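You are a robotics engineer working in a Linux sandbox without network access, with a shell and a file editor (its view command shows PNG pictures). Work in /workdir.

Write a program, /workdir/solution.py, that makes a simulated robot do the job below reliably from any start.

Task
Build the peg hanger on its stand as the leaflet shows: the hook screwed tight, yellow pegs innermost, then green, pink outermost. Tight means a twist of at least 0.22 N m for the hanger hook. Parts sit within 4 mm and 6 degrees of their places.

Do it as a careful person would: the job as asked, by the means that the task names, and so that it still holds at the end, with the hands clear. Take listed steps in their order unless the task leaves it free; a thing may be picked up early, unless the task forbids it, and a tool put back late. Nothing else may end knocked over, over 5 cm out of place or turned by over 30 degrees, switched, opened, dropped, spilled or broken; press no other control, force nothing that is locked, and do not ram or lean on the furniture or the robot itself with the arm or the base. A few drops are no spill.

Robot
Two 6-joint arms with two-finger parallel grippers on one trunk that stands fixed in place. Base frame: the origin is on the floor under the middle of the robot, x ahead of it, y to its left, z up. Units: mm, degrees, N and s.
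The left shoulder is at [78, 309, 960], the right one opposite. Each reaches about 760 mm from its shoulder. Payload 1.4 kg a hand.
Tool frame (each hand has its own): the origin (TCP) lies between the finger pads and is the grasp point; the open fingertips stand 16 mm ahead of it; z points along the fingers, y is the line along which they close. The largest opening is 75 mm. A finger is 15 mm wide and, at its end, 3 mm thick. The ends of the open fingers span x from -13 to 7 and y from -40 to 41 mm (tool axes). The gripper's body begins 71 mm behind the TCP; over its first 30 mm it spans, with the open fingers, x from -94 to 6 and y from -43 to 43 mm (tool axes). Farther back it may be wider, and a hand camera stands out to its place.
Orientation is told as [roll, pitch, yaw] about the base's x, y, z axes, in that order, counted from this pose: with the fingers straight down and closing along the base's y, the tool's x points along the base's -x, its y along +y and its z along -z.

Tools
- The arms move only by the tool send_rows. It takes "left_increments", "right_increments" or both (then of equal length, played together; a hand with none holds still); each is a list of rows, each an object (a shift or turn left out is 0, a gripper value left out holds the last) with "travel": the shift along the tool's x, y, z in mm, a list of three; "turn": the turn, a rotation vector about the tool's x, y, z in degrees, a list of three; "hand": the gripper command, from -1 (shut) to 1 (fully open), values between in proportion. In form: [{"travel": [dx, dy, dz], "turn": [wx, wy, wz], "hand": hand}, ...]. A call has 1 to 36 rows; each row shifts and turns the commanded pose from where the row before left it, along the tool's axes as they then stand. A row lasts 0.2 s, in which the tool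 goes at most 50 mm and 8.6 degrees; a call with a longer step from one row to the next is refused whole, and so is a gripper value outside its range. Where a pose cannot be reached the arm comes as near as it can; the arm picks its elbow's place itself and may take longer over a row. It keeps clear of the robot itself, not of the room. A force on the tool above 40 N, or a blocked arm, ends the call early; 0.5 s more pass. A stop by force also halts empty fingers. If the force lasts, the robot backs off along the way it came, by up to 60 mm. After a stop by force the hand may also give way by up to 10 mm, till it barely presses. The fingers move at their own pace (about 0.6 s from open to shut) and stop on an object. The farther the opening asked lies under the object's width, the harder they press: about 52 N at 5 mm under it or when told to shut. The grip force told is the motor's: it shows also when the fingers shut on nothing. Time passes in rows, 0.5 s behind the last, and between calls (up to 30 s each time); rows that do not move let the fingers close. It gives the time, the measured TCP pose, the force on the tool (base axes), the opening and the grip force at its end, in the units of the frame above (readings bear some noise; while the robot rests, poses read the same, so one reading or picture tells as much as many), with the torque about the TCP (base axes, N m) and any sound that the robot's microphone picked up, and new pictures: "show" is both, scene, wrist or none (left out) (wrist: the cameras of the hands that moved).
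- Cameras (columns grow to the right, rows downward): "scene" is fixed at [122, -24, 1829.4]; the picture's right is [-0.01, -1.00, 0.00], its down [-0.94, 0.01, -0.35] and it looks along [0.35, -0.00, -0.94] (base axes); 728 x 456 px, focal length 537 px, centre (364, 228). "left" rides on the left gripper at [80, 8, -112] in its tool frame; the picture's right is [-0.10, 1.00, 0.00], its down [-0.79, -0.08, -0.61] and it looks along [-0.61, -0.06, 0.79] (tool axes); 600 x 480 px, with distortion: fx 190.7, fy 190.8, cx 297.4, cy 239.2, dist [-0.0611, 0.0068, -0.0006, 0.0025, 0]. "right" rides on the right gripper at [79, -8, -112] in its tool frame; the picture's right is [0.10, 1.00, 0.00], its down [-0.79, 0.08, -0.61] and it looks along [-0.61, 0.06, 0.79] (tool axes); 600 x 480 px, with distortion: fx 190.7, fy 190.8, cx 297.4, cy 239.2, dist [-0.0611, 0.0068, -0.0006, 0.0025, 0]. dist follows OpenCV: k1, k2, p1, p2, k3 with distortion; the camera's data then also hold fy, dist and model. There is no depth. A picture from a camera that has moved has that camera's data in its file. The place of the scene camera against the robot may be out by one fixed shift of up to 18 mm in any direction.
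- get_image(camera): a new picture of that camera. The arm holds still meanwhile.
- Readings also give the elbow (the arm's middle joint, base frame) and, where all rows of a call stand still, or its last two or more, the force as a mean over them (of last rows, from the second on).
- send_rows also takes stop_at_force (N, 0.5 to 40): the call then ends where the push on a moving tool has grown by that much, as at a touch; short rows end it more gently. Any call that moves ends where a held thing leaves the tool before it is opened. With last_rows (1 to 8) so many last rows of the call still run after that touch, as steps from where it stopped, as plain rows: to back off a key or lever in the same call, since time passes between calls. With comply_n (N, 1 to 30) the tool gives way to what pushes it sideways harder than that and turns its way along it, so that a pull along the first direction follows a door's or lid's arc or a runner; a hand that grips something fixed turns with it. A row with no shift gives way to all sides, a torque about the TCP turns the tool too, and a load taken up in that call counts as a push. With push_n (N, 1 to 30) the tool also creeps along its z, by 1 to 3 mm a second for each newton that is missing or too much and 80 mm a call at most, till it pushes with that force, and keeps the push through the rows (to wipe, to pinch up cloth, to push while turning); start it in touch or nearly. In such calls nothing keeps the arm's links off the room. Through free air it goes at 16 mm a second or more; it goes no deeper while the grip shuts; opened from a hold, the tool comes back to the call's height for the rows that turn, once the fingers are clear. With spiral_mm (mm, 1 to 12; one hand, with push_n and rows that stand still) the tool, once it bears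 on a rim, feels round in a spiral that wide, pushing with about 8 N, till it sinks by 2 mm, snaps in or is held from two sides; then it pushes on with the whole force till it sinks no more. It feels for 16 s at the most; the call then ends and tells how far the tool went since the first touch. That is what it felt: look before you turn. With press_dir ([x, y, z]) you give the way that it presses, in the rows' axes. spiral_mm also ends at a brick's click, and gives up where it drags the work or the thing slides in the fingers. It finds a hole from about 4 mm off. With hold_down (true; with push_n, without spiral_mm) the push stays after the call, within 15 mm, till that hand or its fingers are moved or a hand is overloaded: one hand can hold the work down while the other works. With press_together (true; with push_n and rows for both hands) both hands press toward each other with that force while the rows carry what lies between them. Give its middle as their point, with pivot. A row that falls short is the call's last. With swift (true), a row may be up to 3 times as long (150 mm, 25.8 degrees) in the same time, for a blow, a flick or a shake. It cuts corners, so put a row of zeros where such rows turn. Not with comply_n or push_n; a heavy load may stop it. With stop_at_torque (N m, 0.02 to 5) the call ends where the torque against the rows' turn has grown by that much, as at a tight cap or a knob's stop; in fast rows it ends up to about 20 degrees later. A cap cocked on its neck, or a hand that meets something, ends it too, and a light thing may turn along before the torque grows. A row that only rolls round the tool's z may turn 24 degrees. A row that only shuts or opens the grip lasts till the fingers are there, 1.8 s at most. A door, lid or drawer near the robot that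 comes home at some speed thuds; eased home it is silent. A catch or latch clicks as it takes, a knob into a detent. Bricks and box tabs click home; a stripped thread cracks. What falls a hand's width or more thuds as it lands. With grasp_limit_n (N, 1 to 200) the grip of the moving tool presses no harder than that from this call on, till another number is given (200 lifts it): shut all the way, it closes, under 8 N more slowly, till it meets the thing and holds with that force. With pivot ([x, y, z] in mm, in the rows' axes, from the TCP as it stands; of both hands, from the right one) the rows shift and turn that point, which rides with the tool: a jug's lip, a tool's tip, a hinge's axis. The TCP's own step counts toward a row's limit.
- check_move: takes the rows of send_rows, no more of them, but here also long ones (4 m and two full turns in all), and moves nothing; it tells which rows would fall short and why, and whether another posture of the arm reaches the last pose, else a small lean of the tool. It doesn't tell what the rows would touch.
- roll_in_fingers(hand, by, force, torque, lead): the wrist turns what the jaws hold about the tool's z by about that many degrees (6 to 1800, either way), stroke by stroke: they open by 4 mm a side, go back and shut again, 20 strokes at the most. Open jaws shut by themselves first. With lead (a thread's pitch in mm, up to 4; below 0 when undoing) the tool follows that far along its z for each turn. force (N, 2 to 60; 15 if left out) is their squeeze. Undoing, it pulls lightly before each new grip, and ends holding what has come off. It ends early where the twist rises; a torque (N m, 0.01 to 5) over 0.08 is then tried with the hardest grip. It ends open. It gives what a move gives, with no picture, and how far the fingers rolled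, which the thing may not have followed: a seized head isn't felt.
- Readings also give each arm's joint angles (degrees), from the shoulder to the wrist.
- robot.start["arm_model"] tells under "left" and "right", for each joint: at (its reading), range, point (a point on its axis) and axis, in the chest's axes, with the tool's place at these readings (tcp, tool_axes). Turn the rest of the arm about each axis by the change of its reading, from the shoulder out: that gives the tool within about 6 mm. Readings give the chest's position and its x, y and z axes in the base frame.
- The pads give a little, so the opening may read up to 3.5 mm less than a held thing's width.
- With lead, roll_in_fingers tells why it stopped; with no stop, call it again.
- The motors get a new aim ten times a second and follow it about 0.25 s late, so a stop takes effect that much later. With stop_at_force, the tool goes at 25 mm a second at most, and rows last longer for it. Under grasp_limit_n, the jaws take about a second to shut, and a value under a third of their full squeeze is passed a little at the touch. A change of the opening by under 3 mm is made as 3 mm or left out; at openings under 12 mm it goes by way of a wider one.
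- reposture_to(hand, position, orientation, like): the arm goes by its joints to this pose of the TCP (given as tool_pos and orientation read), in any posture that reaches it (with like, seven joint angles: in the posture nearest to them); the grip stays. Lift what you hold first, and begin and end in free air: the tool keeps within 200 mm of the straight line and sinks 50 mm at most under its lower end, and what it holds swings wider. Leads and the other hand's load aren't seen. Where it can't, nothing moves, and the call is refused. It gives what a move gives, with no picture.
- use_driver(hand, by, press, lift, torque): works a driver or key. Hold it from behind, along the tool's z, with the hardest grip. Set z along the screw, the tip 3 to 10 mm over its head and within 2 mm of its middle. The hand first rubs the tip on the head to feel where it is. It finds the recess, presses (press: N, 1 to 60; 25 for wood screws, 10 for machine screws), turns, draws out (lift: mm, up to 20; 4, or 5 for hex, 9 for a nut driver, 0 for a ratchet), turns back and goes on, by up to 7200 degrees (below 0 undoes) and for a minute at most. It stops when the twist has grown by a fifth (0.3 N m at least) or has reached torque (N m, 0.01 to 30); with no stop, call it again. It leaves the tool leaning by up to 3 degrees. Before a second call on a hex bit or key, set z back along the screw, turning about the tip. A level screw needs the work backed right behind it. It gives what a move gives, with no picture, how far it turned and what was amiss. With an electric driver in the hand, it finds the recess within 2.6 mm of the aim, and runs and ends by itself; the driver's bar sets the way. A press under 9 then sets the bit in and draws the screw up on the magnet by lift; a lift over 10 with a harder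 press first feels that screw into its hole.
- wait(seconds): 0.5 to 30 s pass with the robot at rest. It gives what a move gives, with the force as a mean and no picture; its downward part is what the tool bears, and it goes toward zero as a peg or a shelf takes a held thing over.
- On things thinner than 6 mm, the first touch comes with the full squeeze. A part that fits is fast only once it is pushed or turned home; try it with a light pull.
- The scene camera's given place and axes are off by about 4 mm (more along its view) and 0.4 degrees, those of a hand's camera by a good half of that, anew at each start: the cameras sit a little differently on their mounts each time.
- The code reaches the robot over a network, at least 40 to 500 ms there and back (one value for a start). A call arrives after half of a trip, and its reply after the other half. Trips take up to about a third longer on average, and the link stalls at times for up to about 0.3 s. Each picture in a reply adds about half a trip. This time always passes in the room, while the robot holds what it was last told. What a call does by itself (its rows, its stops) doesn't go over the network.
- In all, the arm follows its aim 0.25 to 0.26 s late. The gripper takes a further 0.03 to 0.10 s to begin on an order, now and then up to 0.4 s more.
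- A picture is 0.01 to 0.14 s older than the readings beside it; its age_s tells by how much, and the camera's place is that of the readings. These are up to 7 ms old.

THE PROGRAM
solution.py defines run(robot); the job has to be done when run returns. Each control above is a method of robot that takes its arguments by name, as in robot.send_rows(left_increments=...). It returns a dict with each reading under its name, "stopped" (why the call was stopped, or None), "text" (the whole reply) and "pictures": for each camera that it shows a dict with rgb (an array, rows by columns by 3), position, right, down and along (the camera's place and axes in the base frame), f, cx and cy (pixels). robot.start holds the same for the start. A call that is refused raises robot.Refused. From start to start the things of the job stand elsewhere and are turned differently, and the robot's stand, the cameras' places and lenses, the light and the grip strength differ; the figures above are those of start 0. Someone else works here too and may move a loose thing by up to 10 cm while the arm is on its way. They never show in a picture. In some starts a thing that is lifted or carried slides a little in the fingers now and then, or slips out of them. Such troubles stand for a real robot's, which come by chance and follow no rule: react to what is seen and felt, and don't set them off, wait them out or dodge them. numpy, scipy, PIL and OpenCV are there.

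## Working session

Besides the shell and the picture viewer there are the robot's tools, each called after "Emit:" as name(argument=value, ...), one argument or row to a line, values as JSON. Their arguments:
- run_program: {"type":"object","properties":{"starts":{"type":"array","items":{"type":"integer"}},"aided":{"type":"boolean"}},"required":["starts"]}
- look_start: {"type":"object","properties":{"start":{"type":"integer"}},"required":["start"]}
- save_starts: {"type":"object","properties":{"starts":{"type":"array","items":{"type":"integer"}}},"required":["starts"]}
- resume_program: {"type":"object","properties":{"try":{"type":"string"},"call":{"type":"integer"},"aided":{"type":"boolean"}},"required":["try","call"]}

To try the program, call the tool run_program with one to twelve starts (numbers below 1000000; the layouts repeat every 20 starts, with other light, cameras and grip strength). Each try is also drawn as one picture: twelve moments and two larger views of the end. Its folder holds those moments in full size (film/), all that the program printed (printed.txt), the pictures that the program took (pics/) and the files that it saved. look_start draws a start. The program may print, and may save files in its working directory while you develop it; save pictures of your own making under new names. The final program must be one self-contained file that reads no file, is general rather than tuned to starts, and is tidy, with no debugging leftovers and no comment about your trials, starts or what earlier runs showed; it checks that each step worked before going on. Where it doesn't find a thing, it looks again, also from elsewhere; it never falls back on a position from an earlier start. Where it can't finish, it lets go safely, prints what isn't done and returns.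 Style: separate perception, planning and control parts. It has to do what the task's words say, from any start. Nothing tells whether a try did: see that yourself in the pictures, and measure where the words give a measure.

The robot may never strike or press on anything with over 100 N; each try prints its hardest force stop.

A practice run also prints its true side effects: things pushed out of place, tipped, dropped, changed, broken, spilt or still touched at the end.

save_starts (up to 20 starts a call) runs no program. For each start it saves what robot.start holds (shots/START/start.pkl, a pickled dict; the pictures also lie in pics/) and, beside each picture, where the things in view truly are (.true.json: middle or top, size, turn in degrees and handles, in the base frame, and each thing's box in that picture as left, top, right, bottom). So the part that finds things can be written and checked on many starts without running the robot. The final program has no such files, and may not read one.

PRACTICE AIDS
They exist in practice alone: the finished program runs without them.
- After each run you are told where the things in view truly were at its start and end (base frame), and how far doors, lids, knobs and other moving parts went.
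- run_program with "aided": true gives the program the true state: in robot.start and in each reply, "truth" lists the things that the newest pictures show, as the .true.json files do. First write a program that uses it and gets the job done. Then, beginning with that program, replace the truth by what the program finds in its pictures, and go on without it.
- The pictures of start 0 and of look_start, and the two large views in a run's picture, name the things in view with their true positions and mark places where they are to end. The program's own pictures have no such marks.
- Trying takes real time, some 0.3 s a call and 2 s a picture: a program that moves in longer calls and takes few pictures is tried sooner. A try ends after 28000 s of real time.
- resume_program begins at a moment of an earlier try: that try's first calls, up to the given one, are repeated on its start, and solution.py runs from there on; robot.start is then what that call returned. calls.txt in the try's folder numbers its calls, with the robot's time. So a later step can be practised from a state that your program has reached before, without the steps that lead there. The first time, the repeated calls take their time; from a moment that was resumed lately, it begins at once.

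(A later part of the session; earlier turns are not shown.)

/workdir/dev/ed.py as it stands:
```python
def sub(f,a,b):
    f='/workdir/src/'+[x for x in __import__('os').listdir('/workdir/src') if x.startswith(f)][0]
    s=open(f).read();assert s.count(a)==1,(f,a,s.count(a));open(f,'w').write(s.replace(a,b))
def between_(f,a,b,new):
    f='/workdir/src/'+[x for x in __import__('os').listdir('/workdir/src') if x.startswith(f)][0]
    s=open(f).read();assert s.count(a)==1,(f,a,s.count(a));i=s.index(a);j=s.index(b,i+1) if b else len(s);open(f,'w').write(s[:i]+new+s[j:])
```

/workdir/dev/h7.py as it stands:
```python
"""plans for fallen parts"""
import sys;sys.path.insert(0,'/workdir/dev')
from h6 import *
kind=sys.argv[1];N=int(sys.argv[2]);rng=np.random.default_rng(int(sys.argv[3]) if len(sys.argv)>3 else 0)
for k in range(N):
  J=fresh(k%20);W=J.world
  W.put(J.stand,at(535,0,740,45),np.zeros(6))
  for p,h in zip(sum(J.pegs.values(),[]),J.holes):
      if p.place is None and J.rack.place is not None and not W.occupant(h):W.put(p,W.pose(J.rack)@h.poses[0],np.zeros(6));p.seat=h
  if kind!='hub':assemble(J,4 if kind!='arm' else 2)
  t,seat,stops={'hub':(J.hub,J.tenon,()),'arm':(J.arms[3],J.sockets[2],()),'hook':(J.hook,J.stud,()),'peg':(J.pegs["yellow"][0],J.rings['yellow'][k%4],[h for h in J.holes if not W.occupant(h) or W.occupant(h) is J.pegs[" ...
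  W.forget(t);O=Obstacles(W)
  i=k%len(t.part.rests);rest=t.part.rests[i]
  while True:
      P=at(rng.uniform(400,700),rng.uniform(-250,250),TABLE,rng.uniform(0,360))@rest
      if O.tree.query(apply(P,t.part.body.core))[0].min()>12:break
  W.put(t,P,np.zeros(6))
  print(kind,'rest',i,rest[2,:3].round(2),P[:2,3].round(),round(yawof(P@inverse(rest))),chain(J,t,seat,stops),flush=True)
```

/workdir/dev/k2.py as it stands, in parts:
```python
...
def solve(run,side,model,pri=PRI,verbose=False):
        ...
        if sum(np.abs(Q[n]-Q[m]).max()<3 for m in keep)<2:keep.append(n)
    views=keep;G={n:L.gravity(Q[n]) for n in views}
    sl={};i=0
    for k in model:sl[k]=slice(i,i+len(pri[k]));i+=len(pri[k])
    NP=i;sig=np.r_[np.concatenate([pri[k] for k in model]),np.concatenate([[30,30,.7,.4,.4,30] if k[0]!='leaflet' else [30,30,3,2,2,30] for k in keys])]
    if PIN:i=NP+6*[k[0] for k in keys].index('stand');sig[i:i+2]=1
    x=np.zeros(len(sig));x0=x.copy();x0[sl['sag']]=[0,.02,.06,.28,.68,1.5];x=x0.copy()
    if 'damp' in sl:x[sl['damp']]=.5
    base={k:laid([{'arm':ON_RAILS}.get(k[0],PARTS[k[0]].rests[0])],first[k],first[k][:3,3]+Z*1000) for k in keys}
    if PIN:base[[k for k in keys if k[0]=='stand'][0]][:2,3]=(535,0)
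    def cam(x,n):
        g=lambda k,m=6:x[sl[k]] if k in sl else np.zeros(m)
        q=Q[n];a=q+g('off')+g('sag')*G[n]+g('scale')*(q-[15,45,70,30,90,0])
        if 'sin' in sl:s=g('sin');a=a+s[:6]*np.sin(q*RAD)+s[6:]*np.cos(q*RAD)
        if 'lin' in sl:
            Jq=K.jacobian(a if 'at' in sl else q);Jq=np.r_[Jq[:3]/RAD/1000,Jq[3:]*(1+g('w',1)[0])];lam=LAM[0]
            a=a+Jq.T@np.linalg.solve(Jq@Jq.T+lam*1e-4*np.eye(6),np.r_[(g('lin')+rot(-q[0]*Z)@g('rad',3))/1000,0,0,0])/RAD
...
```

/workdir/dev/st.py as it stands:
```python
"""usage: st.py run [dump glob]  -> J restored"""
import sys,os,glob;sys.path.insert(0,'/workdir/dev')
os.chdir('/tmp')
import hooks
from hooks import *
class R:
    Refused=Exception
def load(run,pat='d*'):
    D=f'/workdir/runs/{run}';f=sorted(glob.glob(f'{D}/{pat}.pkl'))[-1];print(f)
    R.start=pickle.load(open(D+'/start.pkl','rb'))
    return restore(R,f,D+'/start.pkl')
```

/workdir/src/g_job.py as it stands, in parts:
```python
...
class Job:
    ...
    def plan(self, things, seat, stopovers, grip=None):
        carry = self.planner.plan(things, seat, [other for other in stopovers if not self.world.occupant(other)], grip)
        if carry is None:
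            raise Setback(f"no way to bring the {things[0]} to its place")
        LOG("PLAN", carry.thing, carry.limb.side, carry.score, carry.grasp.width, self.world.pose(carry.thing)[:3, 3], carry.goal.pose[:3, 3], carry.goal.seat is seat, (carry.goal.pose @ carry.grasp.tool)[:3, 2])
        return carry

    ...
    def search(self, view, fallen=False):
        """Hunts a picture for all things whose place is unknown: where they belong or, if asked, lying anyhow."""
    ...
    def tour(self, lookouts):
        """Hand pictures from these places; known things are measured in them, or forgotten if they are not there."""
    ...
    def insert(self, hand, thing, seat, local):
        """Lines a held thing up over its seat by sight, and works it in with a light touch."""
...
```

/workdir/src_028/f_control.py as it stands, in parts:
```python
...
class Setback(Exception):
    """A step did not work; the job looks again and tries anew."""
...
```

```bash
cd /workdir; sed -i 's/ON_RAILS/at(z=RAIL_TOP+ARM_THICK)/' dev/k2.py; cat dev/h6.py; (timeout 500 python3 dev/h7.py arm 16 1 > /tmp/o1 2>&1 & timeout 500 python3 dev/h7.py peg 24 1 > /tmp/o2 2>&1; wait); cut -c1-170 /tmp/o1 /tmp/o2
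```

```text
"""hook and hub found in each layout's scene picture, and the plan for the hook"""
import sys;sys.path.insert(0,'/workdir/dev')
from st import *
import json
def chain(J,t,seat,stops=()):
    W=J.world;out=[]
    for leg in range(6):
        t0=time.time();c=J.planner.plan([t],seat,stops)
        if c is None:out.append(f'NONE {time.time()-t0:.0f}s');break
        a=W.pose(t)@c.grasp.tool;b=c.goal.pose@c.grasp.tool
        out.append(f'{c.limb.side[0]} {c.score:.1f} w{c.grasp.width:.0f} {np.degrees(np.arccos(-a[2,2])):.0f}>{np.degrees(np.arccos(-b[2,2])):.0f}'+('' if c.goal.seat is seat else f'@{c.goal.pose[0,3]:.0f},{c.goal.pose[1,3]:.0f},L{lean(c.goal.pose):.0f}')+f' {time.time()-t0:.0f}s')
        W.put(t,c.goal.pose,np.zeros(6));t.seat=c.goal.seat
        if c.goal.seat is seat:break
    return ' | '.join(out)
def fresh(n):
    R.start=pickle.load(open(f'/workdir/shots/{n}/start.pkl','rb'));J=hooks.J=Job(R);W=J.world
    J.search(W.view('scene',R.start['pictures']['scene']));return J
def assemble(J,arms=4):
    W=J.world
    for t,s in [(J.hub,J.tenon)]+list(zip(J.arms,J.sockets))[:arms]:W.put(t,W.pose(s.base)@s.poses[0],np.zeros(6));t.seat=s
if __name__=='__main__':
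  for n in range(20):
    J=fresh(n);W=J.world
    if J.hook.place is None:print(n,'no hook');continue
    W.put(J.stand,at(535,0,740,45),np.zeros(6));assemble(J);P=W.pose(J.hook)
    print(n,P[:2,3].round(),round(yawof(P)),round(norm(P[:2,3]-(78,309))),chain(J,J.hook,J.stud))
arm rest 0 [-0.14  0.    0.99] [554. 225.] 52 l -4.0 w20 2>2@360,-80,L8 1s | r -1.2 w20 33>25 0s
arm rest 1 [-0. -1.  0.] [408. 127.] -166 NONE 6s
arm rest 2 [0. 1. 0.] [499. 144.] 109 NONE 6s
arm rest 3 [-0.   -0.91  0.41] [ 461. -119.] -90 NONE 6s
arm rest 4 [0.   0.91 0.41] [688. 112.] -165 NONE 2s
arm rest 5 [-0.  0. -1.] [412.  14.] 165 NONE 2s
arm rest 0 [-0.14  0.    0.99] [419.  71.] -53 l -4.9 w20 52>52@360,-160,L8 2s | r -1.2 w20 33>25 0s
arm rest 1 [-0. -1.  0.] [ 578. -120.] -58 NONE 2s
arm rest 2 [0. 1. 0.] [444. 160.] -114 NONE 5s
arm rest 3 [-0.   -0.91  0.41] [ 636. -154.] -71 NONE 6s
arm rest 4 [0.   0.91 0.41] [616. 168.] 101 NONE 6s
arm rest 5 [-0.  0. -1.] [ 689. -175.] 174 NONE 2s
arm rest 0 [-0.14  0.    0.99] [668. -39.] -148 r -4.3 w30 48>40 1s
arm rest 1 [-0. -1.  0.] [407.  87.] -29 NONE 7s
arm rest 2 [0. 1. 0.] [648. 193.] -122 NONE 2s
arm rest 3 [-0.   -0.91  0.41] [474. 134.] 76 NONE 3s
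peg rest 0 [-1.    0.    0.09] [554. 225.] 52 l -3.9 w22 16>80 0s
peg rest 1 [-0.76 -0.64  0.06] [408. 127.] -166 l -2.9 w22 32>55 0s
peg rest 2 [-0.   -1.    0.08] [499. 144.] 109 l -5.7 w22 5>5@400,400,L85 4s | l -2.1 w22 35>50 0s
peg rest 3 [ 0.76 -0.64  0.06] [ 536. -183.] 145 NONE 4s
peg rest 0 [-1.    0.    0.09] [ 461. -119.] -90 NONE 4s
peg rest 1 [-0.76 -0.64  0.06] [688. 112.] -165 NONE 3s
peg rest 2 [-0.   -1.    0.08] [412.  14.] 165 r -3.1 w22 35>50 0s
peg rest 3 [ 0.76 -0.64  0.06] [419.  71.] -53 l -8.9 w22 13>13@440,320,L86 4s | l -2.9 w22 12>75 0s
peg rest 0 [-1.    0.    0.09] [444. 160.] -114 l -3.7 w22 15>15@360,160,L85 3s | l -2.1 w22 35>50 0s
peg rest 1 [-0.76 -0.64  0.06] [ 636. -154.] -71 NONE 2s
peg rest 2 [-0.   -1.    0.08] [658. 188.] 170 NONE 3s
peg rest 3 [ 0.76 -0.64  0.06] [ 482. -246.] -128 NONE 3s
peg rest 0 [-1.    0.    0.09] [616. 168.] 101 l -2.5 w22 35>50 0s
peg rest 1 [-0.76 -0.64  0.06] [465.  70.] -70 NONE 3s
peg rest 2 [-0.   -1.    0.08] [668. -39.] -148 NONE 3s
peg rest 3 [ 0.76 -0.64  0.06] [407.  87.] -29 NONE 3s
peg rest 0 [-1.    0.    0.09] [648. 193.] -122 NONE 3s
peg rest 1 [-0.76 -0.64  0.06] [449. -62.] 114 r -3.5 w22 32>55 1s
peg rest 2 [-0.   -1.    0.08] [ 607. -161.] 143 NONE 4s
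peg rest 3 [ 0.76 -0.64  0.06] [ 402. -119.] 152 r -10.3 w22 37>37@360,-480,L86 5s | r -2.9 w22 12>75 0s
peg rest 0 [-1.    0.    0.09] [660.  66.] -68 NONE 2s
peg rest 1 [-0.76 -0.64  0.06] [ 422. -121.] -85 r -9.9 w22 24>24@360,80,L86 6s | r -3.5 w22 23>65 1s
peg rest 2 [-0.   -1.    0.08] [526.  82.] 164 l -3.8 w22 15>15@400,400,L85 4s | l -2.1 w22 35>50 0s
peg rest 3 [ 0.76 -0.64  0.06] [576. 170.] -98 l -9.3 w22 13>13@360,240,L86 3s | l -2.9 w22 22>65 0s
```

```bash
cd /workdir; python3 - <<'E'
import sys;sys.path.insert(0,'dev')
from ed import *
sub('g_','''        if carry is None:
            raise Setback(f"no way''','''        if carry is None:
            for view in () if grip else self.tour(FIRST_LOOKOUTS):
                self.search(view, fallen=True)
            raise Setback(f"no way''')
E
cat dev/full.py; cp dev/full.py solution.py; rm -rf src_029; cp -r src src_029; python3 dev/h6.py 2>&1 | cut -c1-140
```

```text
import sys;sys.path.insert(0,'/workdir/dev')
import hooks
from hooks import *
def run(robot):
    J=job(robot)
    try:J.build()
    except Exception:log(traceback.format_exc());print(traceback.format_exc())
    log('END')
0 [650. 235.] -112 576 l -0.8 w44 40>40 0s
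1 [681. 368.] 56 606 l -1.4 w44 45>45 0s
2 [637. 239.] -54 563 l -0.5 w8 40>40 0s
3 no hook
4 [629. 327.] -76 552 l -0.8 w44 40>40 0s
5 [717. 331.] -122 639 l -2.0 w44 55>55 0s
6 [730. 324.] 103 652 l -1.6 w44 50>50 0s
7 no hook
8 [614. 324.] -62 536 l -0.7 w8 40>40 0s
9 [677. 381.] -71 603 l -0.8 w44 40>40 0s
10 [617. 311.] -62 539 l -0.7 w8 40>40 0s
11 [679. 336.] -90 601 l -0.8 w44 40>40 0s
12 [758. 321.] -88 680 l -2.3 w44 60>60 0s
13 [572. 372.] -101 498 l -0.5 w8 40>40 0s
14 [552. 390.] -90 480 l -0.7 w8 40>40 0s
15 [645. 356.] -76 569 l -0.8 w44 40>40 0s
16 [644. 343.] -61 567 l -0.8 w44 40>40 0s
17 [651. 245.] -104 576 l -0.8 w44 40>40 0s
18 [741. 311.] 110 663 l -2.1 w44 55>55 0s
19 [641. 318.] -84 563 l -0.8 w44 40>40 0s
```

Emit:
run_program(
  starts=[67,71,75,63,78,79,80,81,82,83,86,92],
)

```text
start 67: the program ran to its end; ended at 2410 s after 898 calls; force stops 0; side effects: none; picture: runs/029_start67/film.png
truly, at the start (base frame, mm): hanger hub middle [668.0, 192.0, 765.0], turned -52.0 degrees; hanger arm middle [408.0, 336.0, 761.0], turned -118.0 degrees; hanger arm middle [452.0, 312.0, 761.0], turned -118.0 degrees; hanger arm middle [496.0, 288.0, 761.0], turned -118.0 degrees; hanger arm middle [540.0, 265.0, 761.0], turned -118.0 degrees; hanging peg middle [510.0, -369.0, 797.0], turned -90.0 degrees; hanging peg middle [460.0, -231.0, 797.0], turned -90.0 degrees; hanging peg middle [460.0, -369.0, 797.0], turned -90.0 degrees; hanging peg middle [560.0, -369.0, 797.0], turned -90.0 degrees; hanging peg middle [460.0, -323.0, 797.0], turned -90.0 degrees; hanging peg middle [510.0, -277.0, 797.0], turned -90.0 degrees; hanging peg middle [560.0, -231.0, 797.0], turned -90.0 degrees; hanging peg middle [510.0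, -231.0, 797.0], turned -90.0 degrees; hanging peg middle [560.0, -277.0, 797.0], turned -90.0 degrees; hanging peg middle [560.0, -323.0, 797.0], turned -90.0 degrees; hanging peg middle [460.0, -277.0, 797.0], turned -90.0 degrees
truly, at the end (base frame, mm): hanger hub middle [535.0, 0.0, 850.0], turned -135.0 degrees; hanger arm middle [472.0, -62.0, 848.0], turned -135.0 degrees; hanger arm middle [595.0, -64.0, 848.0], turned -47.0 degrees; hanger arm middle [472.0, 62.0, 848.0], turned 135.0 degrees; hanger arm middle [597.0, 62.0, 848.0], turned 45.0 degrees; hanging peg middle [581.0, -49.0, 830.0], turned -78.0 degrees; hanging peg middle [584.0, 48.0, 830.0], turned -89.0 degrees; hanging peg middle [487.0, 48.0, 830.0], turned -88.0 degrees; hanging peg middle [487.0, -48.0, 830.0], turned -79.0 degrees; hanging peg middle [609.0, -78.0, 830.0], turned 11.0 degrees; hanging peg middle [457.0, 76.0, 830.0], turned -57.0 degrees; hanging peg middle [458.0, -76.0, 830.0], turned -59.0 degrees; hanging peg middle [612.0, 76.0, 830.0], turned -129.0 degrees; hanging peg middle [429.0, 105.0, 830.0], turned -107.0 degrees; hanging peg middle [635.0, -107.0, 830.0], turned -108.0 degrees; hanging peg middle [640.0, 104.0, 830.0], turned -107.0 degrees

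start 71: the program ran to its end; ended at 2370 s after 874 calls; force stops 0; side effects: none; picture: runs/029_start71/film.png
truly, at the start (base frame, mm): hanger hub middle [596.0, 220.0, 765.0], turned -91.0 degrees; hanger arm middle [361.0, 341.0, 761.0], turned -93.0 degrees; hanger arm middle [411.0, 339.0, 761.0], turned -93.0 degrees; hanger arm middle [461.0, 337.0, 761.0], turned -93.0 degrees; hanger arm middle [511.0, 334.0, 761.0], turned -93.0 degrees; hanging peg middle [510.0, -369.0, 797.0], turned -90.0 degrees; hanging peg middle [460.0, -231.0, 797.0], turned -90.0 degrees; hanging peg middle [460.0, -369.0, 797.0], turned -90.0 degrees; hanging peg middle [560.0, -369.0, 797.0], turned -90.0 degrees; hanging peg middle [460.0, -323.0, 797.0], turned -90.0 degrees; hanging peg middle [510.0, -277.0, 797.0], turned -90.0 degrees; hanging peg middle [560.0, -231.0, 797.0], turned -90.0 degrees; hanging peg middle [510.0, -231.0, 797.0], turned -90.0 degrees; hanging peg middle [560.0, -277.0, 797.0], turned -90.0 degrees; hanging peg middle [560.0, -323.0, 797.0], turned -90.0 degrees; hanging peg middle [460.0, -277.0, 797.0], turned -90.0 degrees
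truly, at the end (base frame, mm): hanger hub middle [535.0, 0.0, 850.0], turned -135.0 degrees; hanger arm middle [472.0, 61.0, 848.0], turned 136.0 degrees; hanger arm middle [597.0, 62.0, 848.0], turned 45.0 degrees; hanger arm middle [473.0, -62.0, 848.0], turned -135.0 degrees; hanger arm middle [598.0, -62.0, 848.0], turned -44.0 degrees; hanging peg middle [487.0, -48.0, 830.0], turned -2.0 degrees; hanging peg middle [584.0, 48.0, 830.0], turned -96.0 degrees; hanging peg middle [486.0, 47.0, 830.0], turned -116.0 degrees; hanging peg middle [583.0, -48.0, 830.0], turned -44.0 degrees; hanging peg middle [459.0, -76.0, 830.0], turned -162.0 degrees; hanging peg middle [612.0, -75.0, 830.0], turned -105.0 degrees; hanging peg middle [458.0, 76.0, 830.0], turned -89.0 degrees; hanging peg middle [611.0, 76.0, 830.0], turned -111.0 degrees; hanging peg middle [429.0, 103.0, 830.0], turned -56.0 degrees; hanging peg middle [642.0, -104.0, 830.0], turned -45.0 degrees; hanging peg middle [639.0, 106.0, 830.0], turned -88.0 degrees

start 75: the program ran to its end; ended at 2281 s after 769 calls; force stops 0; side effects: none; picture: runs/029_start75/film.png
truly, at the start (base frame, mm): hanger hub middle [660.0, 101.0, 765.0], turned -94.0 degrees; hanger arm middle [416.0, 307.0, 761.0], turned -103.0 degrees; hanger arm middle [465.0, 295.0, 761.0], turned -103.0 degrees; hanger arm middle [514.0, 284.0, 761.0], turned -103.0 degrees; hanger arm middle [562.0, 273.0, 761.0], turned -103.0 degrees; hanging peg middle [510.0, -369.0, 797.0], turned -90.0 degrees; hanging peg middle [460.0, -231.0, 797.0], turned -90.0 degrees; hanging peg middle [460.0, -369.0, 797.0], turned -90.0 degrees; hanging peg middle [560.0, -369.0, 797.0], turned -90.0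 degrees; hanging peg middle [460.0, -323.0, 797.0], turned -90.0 degrees; hanging peg middle [510.0, -277.0, 797.0], turned -90.0 degrees; hanging peg middle [560.0, -231.0, 797.0], turned -90.0 degrees; hanging peg middle [510.0, -231.0, 797.0], turned -90.0 degrees; hanging peg middle [560.0, -277.0, 797.0], turned -90.0 degrees; hanging peg middle [560.0, -323.0, 797.0], turned -90.0 degrees; hanging peg middle [460.0, -277.0, 797.0], turned -90.0 degrees
truly, at the end (base frame, mm): hanger hub middle [535.0, 0.0, 850.0], turned -133.0 degrees; hanger arm middle [474.0, -63.0, 848.0], turned -134.0 degrees; hanger arm middle [596.0, 64.0, 848.0], turned 46.0 degrees; hanger arm middle [598.0, -61.0, 848.0], turned -45.0 degrees; hanger arm middle [471.0, 60.0, 848.0], turned 137.0 degrees; hanging peg middle [488.0, -49.0, 830.0], turned -74.0 degrees; hanging peg middle [583.0, 49.0, 830.0], turned -90.0 degrees; hanging peg middle [485.0, 46.0, 830.0], turned -78.0 degrees; hanging peg middle [584.0, -47.0, 830.0], turned -95.0 degrees; hanging peg middle [457.0, 74.0, 830.0], turned -30.0 degrees; hanging peg middle [612.0, -75.0, 830.0], turned -126.0 degrees; hanging peg middle [461.0, -77.0, 830.0], turned -45.0 degrees; hanging peg middle [610.0, 78.0, 830.0], turned -100.0 degrees; hanging peg middle [427.0, 102.0, 830.0], turned -28.0 degrees; hanging peg middle [432.0, -107.0, 830.0], turned -151.0 degrees; hanging peg middle [638.0, 107.0, 830.0], turned -102.0 degrees

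start 63: the program ran to its end; ended at 2483 s after 854 calls; force stops 0; side effects: none; picture: runs/029_start63/film.png
truly, at the start (base frame, mm): hanger hub middle [666.0, 200.0, 765.0], turned -71.0 degrees; hanger arm middle [395.0, 251.0, 761.0], turned -81.0 degrees; hanger arm middle [444.0, 259.0, 761.0], turned -81.0 degrees; hanger arm middle [494.0, 266.0, 761.0], turned -81.0 degrees; hanger arm middle [543.0, 274.0, 761.0], turned -81.0 degrees; hanging peg middle [510.0, -369.0, 797.0], turned -90.0 degrees; hanging peg middle [460.0, -231.0, 797.0], turned -90.0 degrees; hanging peg middle [460.0, -369.0, 797.0], turned -90.0 degrees; hanging peg middle [560.0, -369.0, 797.0], turned -90.0 degrees; hanging peg middle [460.0, -323.0, 797.0], turned -90.0 degrees; hanging peg middle [510.0, -277.0, 797.0], turned -90.0 degrees; hanging peg middle [560.0, -231.0, 797.0], turned -90.0 degrees; hanging peg middle [510.0, -231.0, 797.0], turned -90.0 degrees; hanging peg middle [560.0, -277.0, 797.0], turned -90.0 degrees; hanging peg middle [560.0, -323.0, 797.0], turned -90.0 degrees; hanging peg middle [460.0, -277.0, 797.0], turned -90.0 degrees
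truly, at the end (base frame, mm): hanger hub middle [535.0, 0.0, 850.0], turned -134.0 degrees; hanger arm middle [596.0, 63.0, 848.0], turned 46.0 degrees; hanger arm middle [599.0, -60.0, 848.0], turned -43.0 degrees; hanger arm middle [471.0, 61.0, 848.0], turned 136.0 degrees; hanger arm middle [473.0, -63.0, 848.0], turned -134.0 degrees; hanging peg middle [584.0, -47.0, 830.0], turned -88.0 degrees; hanging peg middle [582.0, 49.0, 830.0], turned -90.0 degrees; hanging peg middle [486.0, 48.0, 830.0], turned -94.0 degrees; hanging peg middle [486.0, -49.0, 830.0], turned -122.0 degrees; hanging peg middle [614.0, -74.0, 830.0], turned -44.0 degrees; hanging peg middle [457.0, 76.0, 830.0], turned 14.0 degrees; hanging peg middle [459.0, -78.0, 830.0], turned -107.0 degrees; hanging peg middle [610.0, 78.0, 830.0], turned -116.0 degrees; hanging peg middle [640.0, -102.0, 831.0], turned -41.0 degrees; hanging peg middle [428.0, 103.0, 830.0], turned -41.0 degrees; hanging peg middle [638.0, 107.0, 830.0], turned -106.0 degrees

start 78: the program ran to its end; ended at 2127 s after 778 calls; force stops 0; side effects: none; picture: runs/029_start78/film.png
truly, at the start (base frame, mm): hanger hub middle [626.0, 252.0, 765.0], turned -76.0 degrees; hanger arm middle [393.0, 287.0, 761.0], turned -108.0 degrees; hanger arm middle [440.0, 271.0, 761.0], turned -108.0 degrees; hanger arm middle [488.0, 255.0, 761.0], turned -108.0 degrees; hanger arm middle [535.0, 240.0, 761.0], turned -108.0 degrees; hanging peg middle [510.0, -369.0, 797.0], turned -90.0 degrees; hanging peg middle [460.0, -231.0, 797.0], turned -90.0 degrees; hanging peg middle [460.0, -369.0, 797.0], turned -90.0 degrees; hanging peg middle [560.0, -369.0, 797.0], turned -90.0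 degrees; hanging peg middle [460.0, -323.0, 797.0], turned -90.0 degrees; hanging peg middle [510.0, -277.0, 797.0], turned -90.0 degrees; hanging peg middle [560.0, -231.0, 797.0], turned -90.0 degrees; hanging peg middle [510.0, -231.0, 797.0], turned -90.0 degrees; hanging peg middle [560.0, -277.0, 797.0], turned -90.0 degrees; hanging peg middle [560.0, -323.0, 797.0], turned -90.0 degrees; hanging peg middle [460.0, -277.0, 797.0], turned -90.0 degrees
truly, at the end (base frame, mm): hanger hub middle [535.0, 0.0, 850.0], turned -134.0 degrees; hanger arm middle [598.0, -61.0, 848.0], turned -44.0 degrees; hanger arm middle [597.0, 63.0, 848.0], turned 46.0 degrees; hanger arm middle [474.0, -63.0, 848.0], turned -134.0 degrees; hanger arm middle [472.0, 61.0, 848.0], turned 136.0 degrees; hanging peg middle [584.0, -47.0, 830.0], turned -107.0 degrees; hanging peg middle [582.0, 49.0, 830.0], turned -91.0 degrees; hanging peg middle [487.0, 47.0, 830.0], turned -120.0 degrees; hanging peg middle [488.0, -49.0, 830.0], turned -121.0 degrees; hanging peg middle [458.0, 75.0, 830.0], turned -44.0 degrees; hanging peg middle [460.0, -78.0, 830.0], turned -88.0 degrees; hanging peg middle [613.0, -75.0, 830.0], turned -135.0 degrees; hanging peg middle [611.0, 78.0, 830.0], turned -117.0 degrees; hanging peg middle [433.0, -106.0, 830.0], turned -135.0 degrees; hanging peg middle [429.0, 102.0, 830.0], turned -119.0 degrees; hanging peg middle [639.0, 107.0, 830.0], turned -103.0 degrees

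start 79: the program ran to its end; ended at 2280 s after 772 calls; force stops 0; side effects: none; picture: runs/029_start79/film.png
truly, at the start (base frame, mm): hanger hub middle [692.0, 205.0, 765.0], turned -109.0 degrees; hanger arm middle [409.0, 189.0, 761.0], turned -51.0 degrees; hanger arm middle [448.0, 220.0, 761.0], turned -51.0 degrees; hanger arm middle [486.0, 252.0, 761.0], turned -51.0 degrees; hanger arm middle [525.0, 284.0, 761.0], turned -51.0 degrees; hanging peg middle [510.0, -369.0, 797.0], turned -90.0 degrees; hanging peg middle [460.0, -231.0, 797.0], turned -90.0 degrees; hanging peg middle [460.0, -369.0, 797.0], turned -90.0 degrees; hanging peg middle [560.0, -369.0, 797.0], turned -90.0 degrees; hanging peg middle [460.0, -323.0, 797.0], turned -90.0 degrees; hanging peg middle [510.0, -277.0, 797.0], turned -90.0 degrees; hanging peg middle [560.0, -231.0, 797.0], turned -90.0 degrees; hanging peg middle [510.0, -231.0, 797.0], turned -90.0 degrees; hanging peg middle [560.0, -277.0, 797.0], turned -90.0 degrees; hanging peg middle [560.0, -323.0, 797.0], turned -90.0 degrees; hanging peg middle [460.0, -277.0, 797.0], turned -90.0 degrees
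truly, at the end (base frame, mm): hanger hub middle [535.0, 0.0, 850.0], turned -134.0 degrees; hanger arm middle [596.0, 63.0, 848.0], turned 46.0 degrees; hanger arm middle [598.0, -61.0, 848.0], turned -44.0 degrees; hanger arm middle [474.0, -63.0, 848.0], turned -134.0 degrees; hanger arm middle [471.0, 61.0, 848.0], turned 136.0 degrees; hanging peg middle [486.0, 47.0, 830.0], turned -124.0 degrees; hanging peg middle [582.0, 49.0, 830.0], turned -91.0 degrees; hanging peg middle [487.0, -49.0, 830.0], turned -122.0 degrees; hanging peg middle [584.0, -47.0, 830.0], turned -88.0 degrees; hanging peg middle [459.0, -78.0, 830.0], turned -88.0 degrees; hanging peg middle [457.0, 74.0, 830.0], turned -55.0 degrees; hanging peg middle [613.0, -75.0, 830.0], turned -44.0 degrees; hanging peg middle [610.0, 77.0, 830.0], turned -101.0 degrees; hanging peg middle [432.0, -107.0, 830.0], turned -136.0 degrees; hanging peg middle [428.0, 102.0, 830.0], turned 3.0 degrees; hanging peg middle [637.0, 107.0, 830.0], turned -89.0 degrees

start 80: the program ran to its end; ended at 2328 s after 832 calls; force stops 0; side effects: none; picture: runs/029_start80/film.png
truly, at the start (base frame, mm): hanger hub middle [551.0, 158.0, 765.0], turned -94.0 degrees; hanger arm middle [414.0, 295.0, 761.0], turned -74.0 degrees; hanger arm middle [462.0, 308.0, 761.0], turned -74.0 degrees; hanger arm middle [510.0, 322.0, 761.0], turned -74.0 degrees; hanger arm middle [558.0, 336.0, 761.0], turned -74.0 degrees; hanging peg middle [510.0, -369.0, 797.0], turned -90.0 degrees; hanging peg middle [460.0, -231.0, 797.0], turned -90.0 degrees; hanging peg middle [460.0, -369.0, 797.0], turned -90.0 degrees; hanging peg middle [560.0, -369.0, 797.0], turned -90.0 degrees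; hanging peg middle [460.0, -323.0, 797.0], turned -90.0 degrees; hanging peg middle [510.0, -277.0, 797.0], turned -90.0 degrees; hanging peg middle [560.0, -231.0, 797.0], turned -90.0 degrees; hanging peg middle [510.0, -231.0, 797.0], turned -90.0 degrees; hanging peg middle [560.0, -277.0, 797.0], turned -90.0 degrees; hanging peg middle [560.0, -323.0, 797.0], turned -90.0 degrees; hanging peg middle [460.0, -277.0, 797.0], turned -90.0 degrees
truly, at the end (base frame, mm): hanger hub middle [535.0, 0.0, 850.0], turned -136.0 degrees; hanger arm middle [472.0, -61.0, 848.0], turned -136.0 degrees; hanger arm middle [595.0, -64.0, 848.0], turned -47.0 degrees; hanger arm middle [599.0, 60.0, 848.0], turned 43.0 degrees; hanger arm middle [474.0, 64.0, 848.0], turned 134.0 degrees; hanging peg middle [582.0, -49.0, 830.0], turned -91.0 degrees; hanging peg middle [584.0, 47.0, 830.0], turned -91.0 degrees; hanging peg middle [486.0, -46.0, 830.0], turned -89.0 degrees; hanging peg middle [488.0, 49.0, 830.0], turned -108.0 degrees; hanging peg middle [457.0, -74.0, 830.0], turned -17.0 degrees; hanging peg middle [459.0, 78.0, 830.0], turned -91.0 degrees; hanging peg middle [609.0, -79.0, 830.0], turned -47.0 degrees; hanging peg middle [613.0, 75.0, 830.0], turned -101.0 degrees; hanging peg middle [637.0, -107.0, 830.0], turned -136.0 degrees; hanging peg middle [432.0, 107.0, 830.0], turned -122.0 degrees; hanging peg middle [642.0, 101.0, 830.0], turned -88.0 degrees

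start 81: the program ran to its end; ended at 2279 s after 848 calls; force stops 0; side effects: none; picture: runs/029_start81/film.png
truly, at the start (base frame, mm): hanger hub middle [725.0, 240.0, 765.0], turned -89.0 degrees; hanger arm middle [396.0, 242.0, 761.0], turned -86.0 degrees; hanger arm middle [446.0, 246.0, 761.0], turned -86.0 degrees; hanger arm middle [496.0, 250.0, 761.0], turned -86.0 degrees; hanger arm middle [545.0, 254.0, 761.0], turned -86.0 degrees; hanging peg middle [510.0, -369.0, 797.0], turned -90.0 degrees; hanging peg middle [460.0, -231.0, 797.0], turned -90.0 degrees; hanging peg middle [460.0, -369.0, 797.0], turned -90.0 degrees; hanging peg middle [560.0, -369.0, 797.0], turned -90.0 degrees; hanging peg middle [460.0, -323.0, 797.0], turned -90.0 degrees; hanging peg middle [510.0, -277.0, 797.0], turned -90.0 degrees; hanging peg middle [560.0, -231.0, 797.0], turned -90.0 degrees; hanging peg middle [510.0, -231.0, 797.0], turned -90.0 degrees; hanging peg middle [560.0, -277.0, 797.0], turned -90.0 degrees; hanging peg middle [560.0, -323.0, 797.0], turned -90.0 degrees; hanging peg middle [460.0, -277.0, 797.0], turned -90.0 degrees
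truly, at the end (base frame, mm): hanger hub middle [535.0, 0.0, 850.0], turned -134.0 degrees; hanger arm middle [471.0, 60.0, 848.0], turned 137.0 degrees; hanger arm middle [474.0, -64.0, 848.0], turned -134.0 degrees; hanger arm middle [596.0, 63.0, 848.0], turned 46.0 degrees; hanger arm middle [598.0, -61.0, 848.0], turned -43.0 degrees; hanging peg middle [585.0, -47.0, 830.0], turned -61.0 degrees; hanging peg middle [581.0, 49.0, 830.0], turned -86.0 degrees; hanging peg middle [485.0, 47.0, 830.0], turned -102.0 degrees; hanging peg middle [488.0, -49.0, 830.0], turned -107.0 degrees; hanging peg middle [456.0, 74.0, 830.0], turned -29.0 degrees; hanging peg middle [613.0, -75.0, 830.0], turned -14.0 degrees; hanging peg middle [460.0, -78.0, 830.0], turned -119.0 degrees; hanging peg middle [609.0, 78.0, 830.0], turned -133.0 degrees; hanging peg middle [432.0, -108.0, 830.0], turned -152.0 degrees; hanging peg middle [641.0, -102.0, 830.0], turned -43.0 degrees; hanging peg middle [638.0, 107.0, 830.0], turned -87.0 degrees

start 82: the program ran to its end; ended at 2269 s after 763 calls; force stops 0; side effects: none; picture: runs/029_start82/film.png
truly, at the start (base frame, mm): hanger hub middle [744.0, 202.0, 765.0], turned -117.0 degrees; hanger arm middle [415.0, 226.0, 761.0], turned -90.0 degrees; hanger arm middle [465.0, 226.0, 761.0], turned -90.0 degrees; hanger arm middle [515.0, 226.0, 761.0], turned -90.0 degrees; hanger arm middle [565.0, 226.0, 761.0], turned -90.0 degrees; hanging peg middle [510.0, -369.0, 797.0], turned -90.0 degrees; hanging peg middle [460.0, -231.0, 797.0], turned -90.0 degrees; hanging peg middle [460.0, -369.0, 797.0], turned -90.0 degrees; hanging peg middle [560.0, -369.0, 797.0], turned -90.0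 degrees; hanging peg middle [460.0, -323.0, 797.0], turned -90.0 degrees; hanging peg middle [510.0, -277.0, 797.0], turned -90.0 degrees; hanging peg middle [560.0, -231.0, 797.0], turned -90.0 degrees; hanging peg middle [510.0, -231.0, 797.0], turned -90.0 degrees; hanging peg middle [560.0, -277.0, 797.0], turned -90.0 degrees; hanging peg middle [560.0, -323.0, 797.0], turned -90.0 degrees; hanging peg middle [460.0, -277.0, 797.0], turned -90.0 degrees
truly, at the end (base frame, mm): hanger hub middle [535.0, 0.0, 850.0], turned -134.0 degrees; hanger arm middle [597.0, 62.0, 848.0], turned 45.0 degrees; hanger arm middle [473.0, -63.0, 848.0], turned -135.0 degrees; hanger arm middle [598.0, -61.0, 848.0], turned -44.0 degrees; hanger arm middle [472.0, 61.0, 848.0], turned 135.0 degrees; hanging peg middle [584.0, -48.0, 830.0], turned -71.0 degrees; hanging peg middle [583.0, 48.0, 830.0], turned -88.0 degrees; hanging peg middle [487.0, 48.0, 830.0], turned -83.0 degrees; hanging peg middle [487.0, -49.0, 830.0], turned -90.0 degrees; hanging peg middle [458.0, 76.0, 830.0], turned 0.0 degrees; hanging peg middle [613.0, -75.0, 830.0], turned -58.0 degrees; hanging peg middle [459.0, -77.0, 830.0], turned -75.0 degrees; hanging peg middle [611.0, 77.0, 830.0], turned -102.0 degrees; hanging peg middle [430.0, 104.0, 830.0], turned -1.0 degrees; hanging peg middle [430.0, -106.0, 830.0], turned -136.0 degrees; hanging peg middle [639.0, 105.0, 830.0], turned -104.0 degrees

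start 83: the program ran to its end; ended at 2444 s after 887 calls; force stops 0; side effects: none; picture: runs/029_start83/film.png
truly, at the start (base frame, mm): hanger hub middle [666.0, 200.0, 765.0], turned -71.0 degrees; hanger arm middle [395.0, 251.0, 761.0], turned -81.0 degrees; hanger arm middle [444.0, 259.0, 761.0], turned -81.0 degrees; hanger arm middle [494.0, 266.0, 761.0], turned -81.0 degrees; hanger arm middle [543.0, 274.0, 761.0], turned -81.0 degrees; hanging peg middle [510.0, -369.0, 797.0], turned -90.0 degrees; hanging peg middle [460.0, -231.0, 797.0], turned -90.0 degrees; hanging peg middle [460.0, -369.0, 797.0], turned -90.0 degrees; hanging peg middle [560.0, -369.0, 797.0], turned -90.0 degrees; hanging peg middle [460.0, -323.0, 797.0], turned -90.0 degrees; hanging peg middle [510.0, -277.0, 797.0], turned -90.0 degrees; hanging peg middle [560.0, -231.0, 797.0], turned -90.0 degrees; hanging peg middle [510.0, -231.0, 797.0], turned -90.0 degrees; hanging peg middle [560.0, -277.0, 797.0], turned -90.0 degrees; hanging peg middle [560.0, -323.0, 797.0], turned -90.0 degrees; hanging peg middle [460.0, -277.0, 797.0], turned -90.0 degrees
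truly, at the end (base frame, mm): hanger hub middle [535.0, 0.0, 850.0], turned -133.0 degrees; hanger arm middle [472.0, 61.0, 848.0], turned 136.0 degrees; hanger arm middle [596.0, 64.0, 848.0], turned 46.0 degrees; hanger arm middle [474.0, -64.0, 848.0], turned -133.0 degrees; hanger arm middle [599.0, -60.0, 848.0], turned -43.0 degrees; hanging peg middle [585.0, -47.0, 830.0], turned -76.0 degrees; hanging peg middle [582.0, 49.0, 830.0], turned -90.0 degrees; hanging peg middle [488.0, -49.0, 830.0], turned -90.0 degrees; hanging peg middle [487.0, 47.0, 830.0], turned -120.0 degrees; hanging peg middle [614.0, -75.0, 830.0], turned -44.0 degrees; hanging peg middle [460.0, -78.0, 830.0], turned -85.0 degrees; hanging peg middle [458.0, 75.0, 830.0], turned -87.0 degrees; hanging peg middle [611.0, 78.0, 830.0], turned -114.0 degrees; hanging peg middle [429.0, 102.0, 830.0], turned -41.0 degrees; hanging peg middle [434.0, -107.0, 830.0], turned -77.0 degrees; hanging peg middle [638.0, 107.0, 830.0], turned -89.0 degrees

start 86: the program ran to its end; ended at 2073 s after 762 calls; force stops 0; side effects: none; picture: runs/029_start86/film.png
truly, at the start (base frame, mm): hanger hub middle [682.0, 204.0, 765.0], turned -54.0 degrees; hanger arm middle [413.0, 324.0, 761.0], turned -80.0 degrees; hanger arm middle [462.0, 332.0, 761.0], turned -80.0 degrees; hanger arm middle [511.0, 341.0, 761.0], turned -80.0 degrees; hanger arm middle [561.0, 349.0, 761.0], turned -80.0 degrees; hanging peg middle [510.0, -369.0, 797.0], turned -90.0 degrees; hanging peg middle [460.0, -231.0, 797.0], turned -90.0 degrees; hanging peg middle [460.0, -369.0, 797.0], turned -90.0 degrees; hanging peg middle [560.0, -369.0, 797.0], turned -90.0 degrees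; hanging peg middle [460.0, -323.0, 797.0], turned -90.0 degrees; hanging peg middle [510.0, -277.0, 797.0], turned -90.0 degrees; hanging peg middle [560.0, -231.0, 797.0], turned -90.0 degrees; hanging peg middle [510.0, -231.0, 797.0], turned -90.0 degrees; hanging peg middle [560.0, -277.0, 797.0], turned -90.0 degrees; hanging peg middle [560.0, -323.0, 797.0], turned -90.0 degrees; hanging peg middle [460.0, -277.0, 797.0], turned -90.0 degrees
truly, at the end (base frame, mm): hanger hub middle [535.0, 0.0, 850.0], turned -133.0 degrees; hanger arm middle [595.0, 64.0, 848.0], turned 47.0 degrees; hanger arm middle [470.0, 60.0, 848.0], turned 137.0 degrees; hanger arm middle [598.0, -61.0, 848.0], turned -44.0 degrees; hanger arm middle [475.0, -64.0, 848.0], turned -133.0 degrees; hanging peg middle [584.0, -47.0, 830.0], turned -79.0 degrees; hanging peg middle [582.0, 49.0, 830.0], turned -86.0 degrees; hanging peg middle [485.0, 47.0, 830.0], turned -74.0 degrees; hanging peg middle [489.0, -49.0, 830.0], turned -120.0 degrees; hanging peg middle [456.0, 74.0, 830.0], turned -105.0 degrees; hanging peg middle [613.0, -74.0, 830.0], turned -119.0 degrees; hanging peg middle [461.0, -80.0, 830.0], turned -72.0 degrees; hanging peg middle [609.0, 79.0, 830.0], turned -129.0 degrees; hanging peg middle [434.0, -109.0, 830.0], turned -134.0 degrees; hanging peg middle [641.0, -103.0, 830.0], turned -43.0 degrees; hanging peg middle [636.0, 108.0, 830.0], turned -92.0 degrees

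start 92: the program ran to its end; ended at 1968 s after 745 calls; force stops 0; side effects: none; picture: runs/029_start92/film.png
truly, at the start (base frame, mm): hanger hub middle [653.0, 266.0, 765.0], turned -107.0 degrees; hanger arm middle [397.0, 194.0, 761.0], turned -88.0 degrees; hanger arm middle [447.0, 196.0, 761.0], turned -88.0 degrees; hanger arm middle [497.0, 198.0, 761.0], turned -88.0 degrees; hanger arm middle [547.0, 200.0, 761.0], turned -88.0 degrees; hanging peg middle [510.0, -369.0, 797.0], turned -90.0 degrees; hanging peg middle [460.0, -231.0, 797.0], turned -90.0 degrees; hanging peg middle [460.0, -369.0, 797.0], turned -90.0 degrees; hanging peg middle [560.0, -369.0, 797.0], turned -90.0 degrees; hanging peg middle [460.0, -323.0, 797.0], turned -90.0 degrees; hanging peg middle [510.0, -277.0, 797.0], turned -90.0 degrees; hanging peg middle [560.0, -231.0, 797.0], turned -90.0 degrees; hanging peg middle [510.0, -231.0, 797.0], turned -90.0 degrees; hanging peg middle [560.0, -277.0, 797.0], turned -90.0 degrees; hanging peg middle [560.0, -323.0, 797.0], turned -90.0 degrees; hanging peg middle [460.0, -277.0, 797.0], turned -90.0 degrees
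truly, at the end (base frame, mm): hanger hub middle [535.0, 0.0, 850.0], turned -134.0 degrees; hanger arm middle [473.0, -62.0, 848.0], turned -135.0 degrees; hanger arm middle [597.0, 63.0, 848.0], turned 46.0 degrees; hanger arm middle [597.0, -62.0, 848.0], turned -45.0 degrees; hanger arm middle [471.0, 61.0, 848.0], turned 136.0 degrees; hanging peg middle [487.0, -48.0, 830.0], turned -88.0 degrees; hanging peg middle [583.0, 49.0, 830.0], turned -89.0 degrees; hanging peg middle [485.0, 47.0, 830.0], turned -77.0 degrees; hanging peg middle [583.0, -48.0, 830.0], turned -57.0 degrees; hanging peg middle [457.0, 75.0, 830.0], turned -108.0 degrees; hanging peg middle [611.0, -77.0, 830.0], turned -75.0 degrees; hanging peg middle [458.0, -77.0, 830.0], turned -90.0 degrees; hanging peg middle [611.0, 77.0, 830.0], turned -106.0 degrees; hanging peg middle [431.0, -105.0, 830.0], turned -136.0 degrees; hanging peg middle [427.0, 103.0, 830.0], turned -107.0 degrees; hanging peg middle [639.0, 106.0, 830.0], turned -103.0 degrees
```

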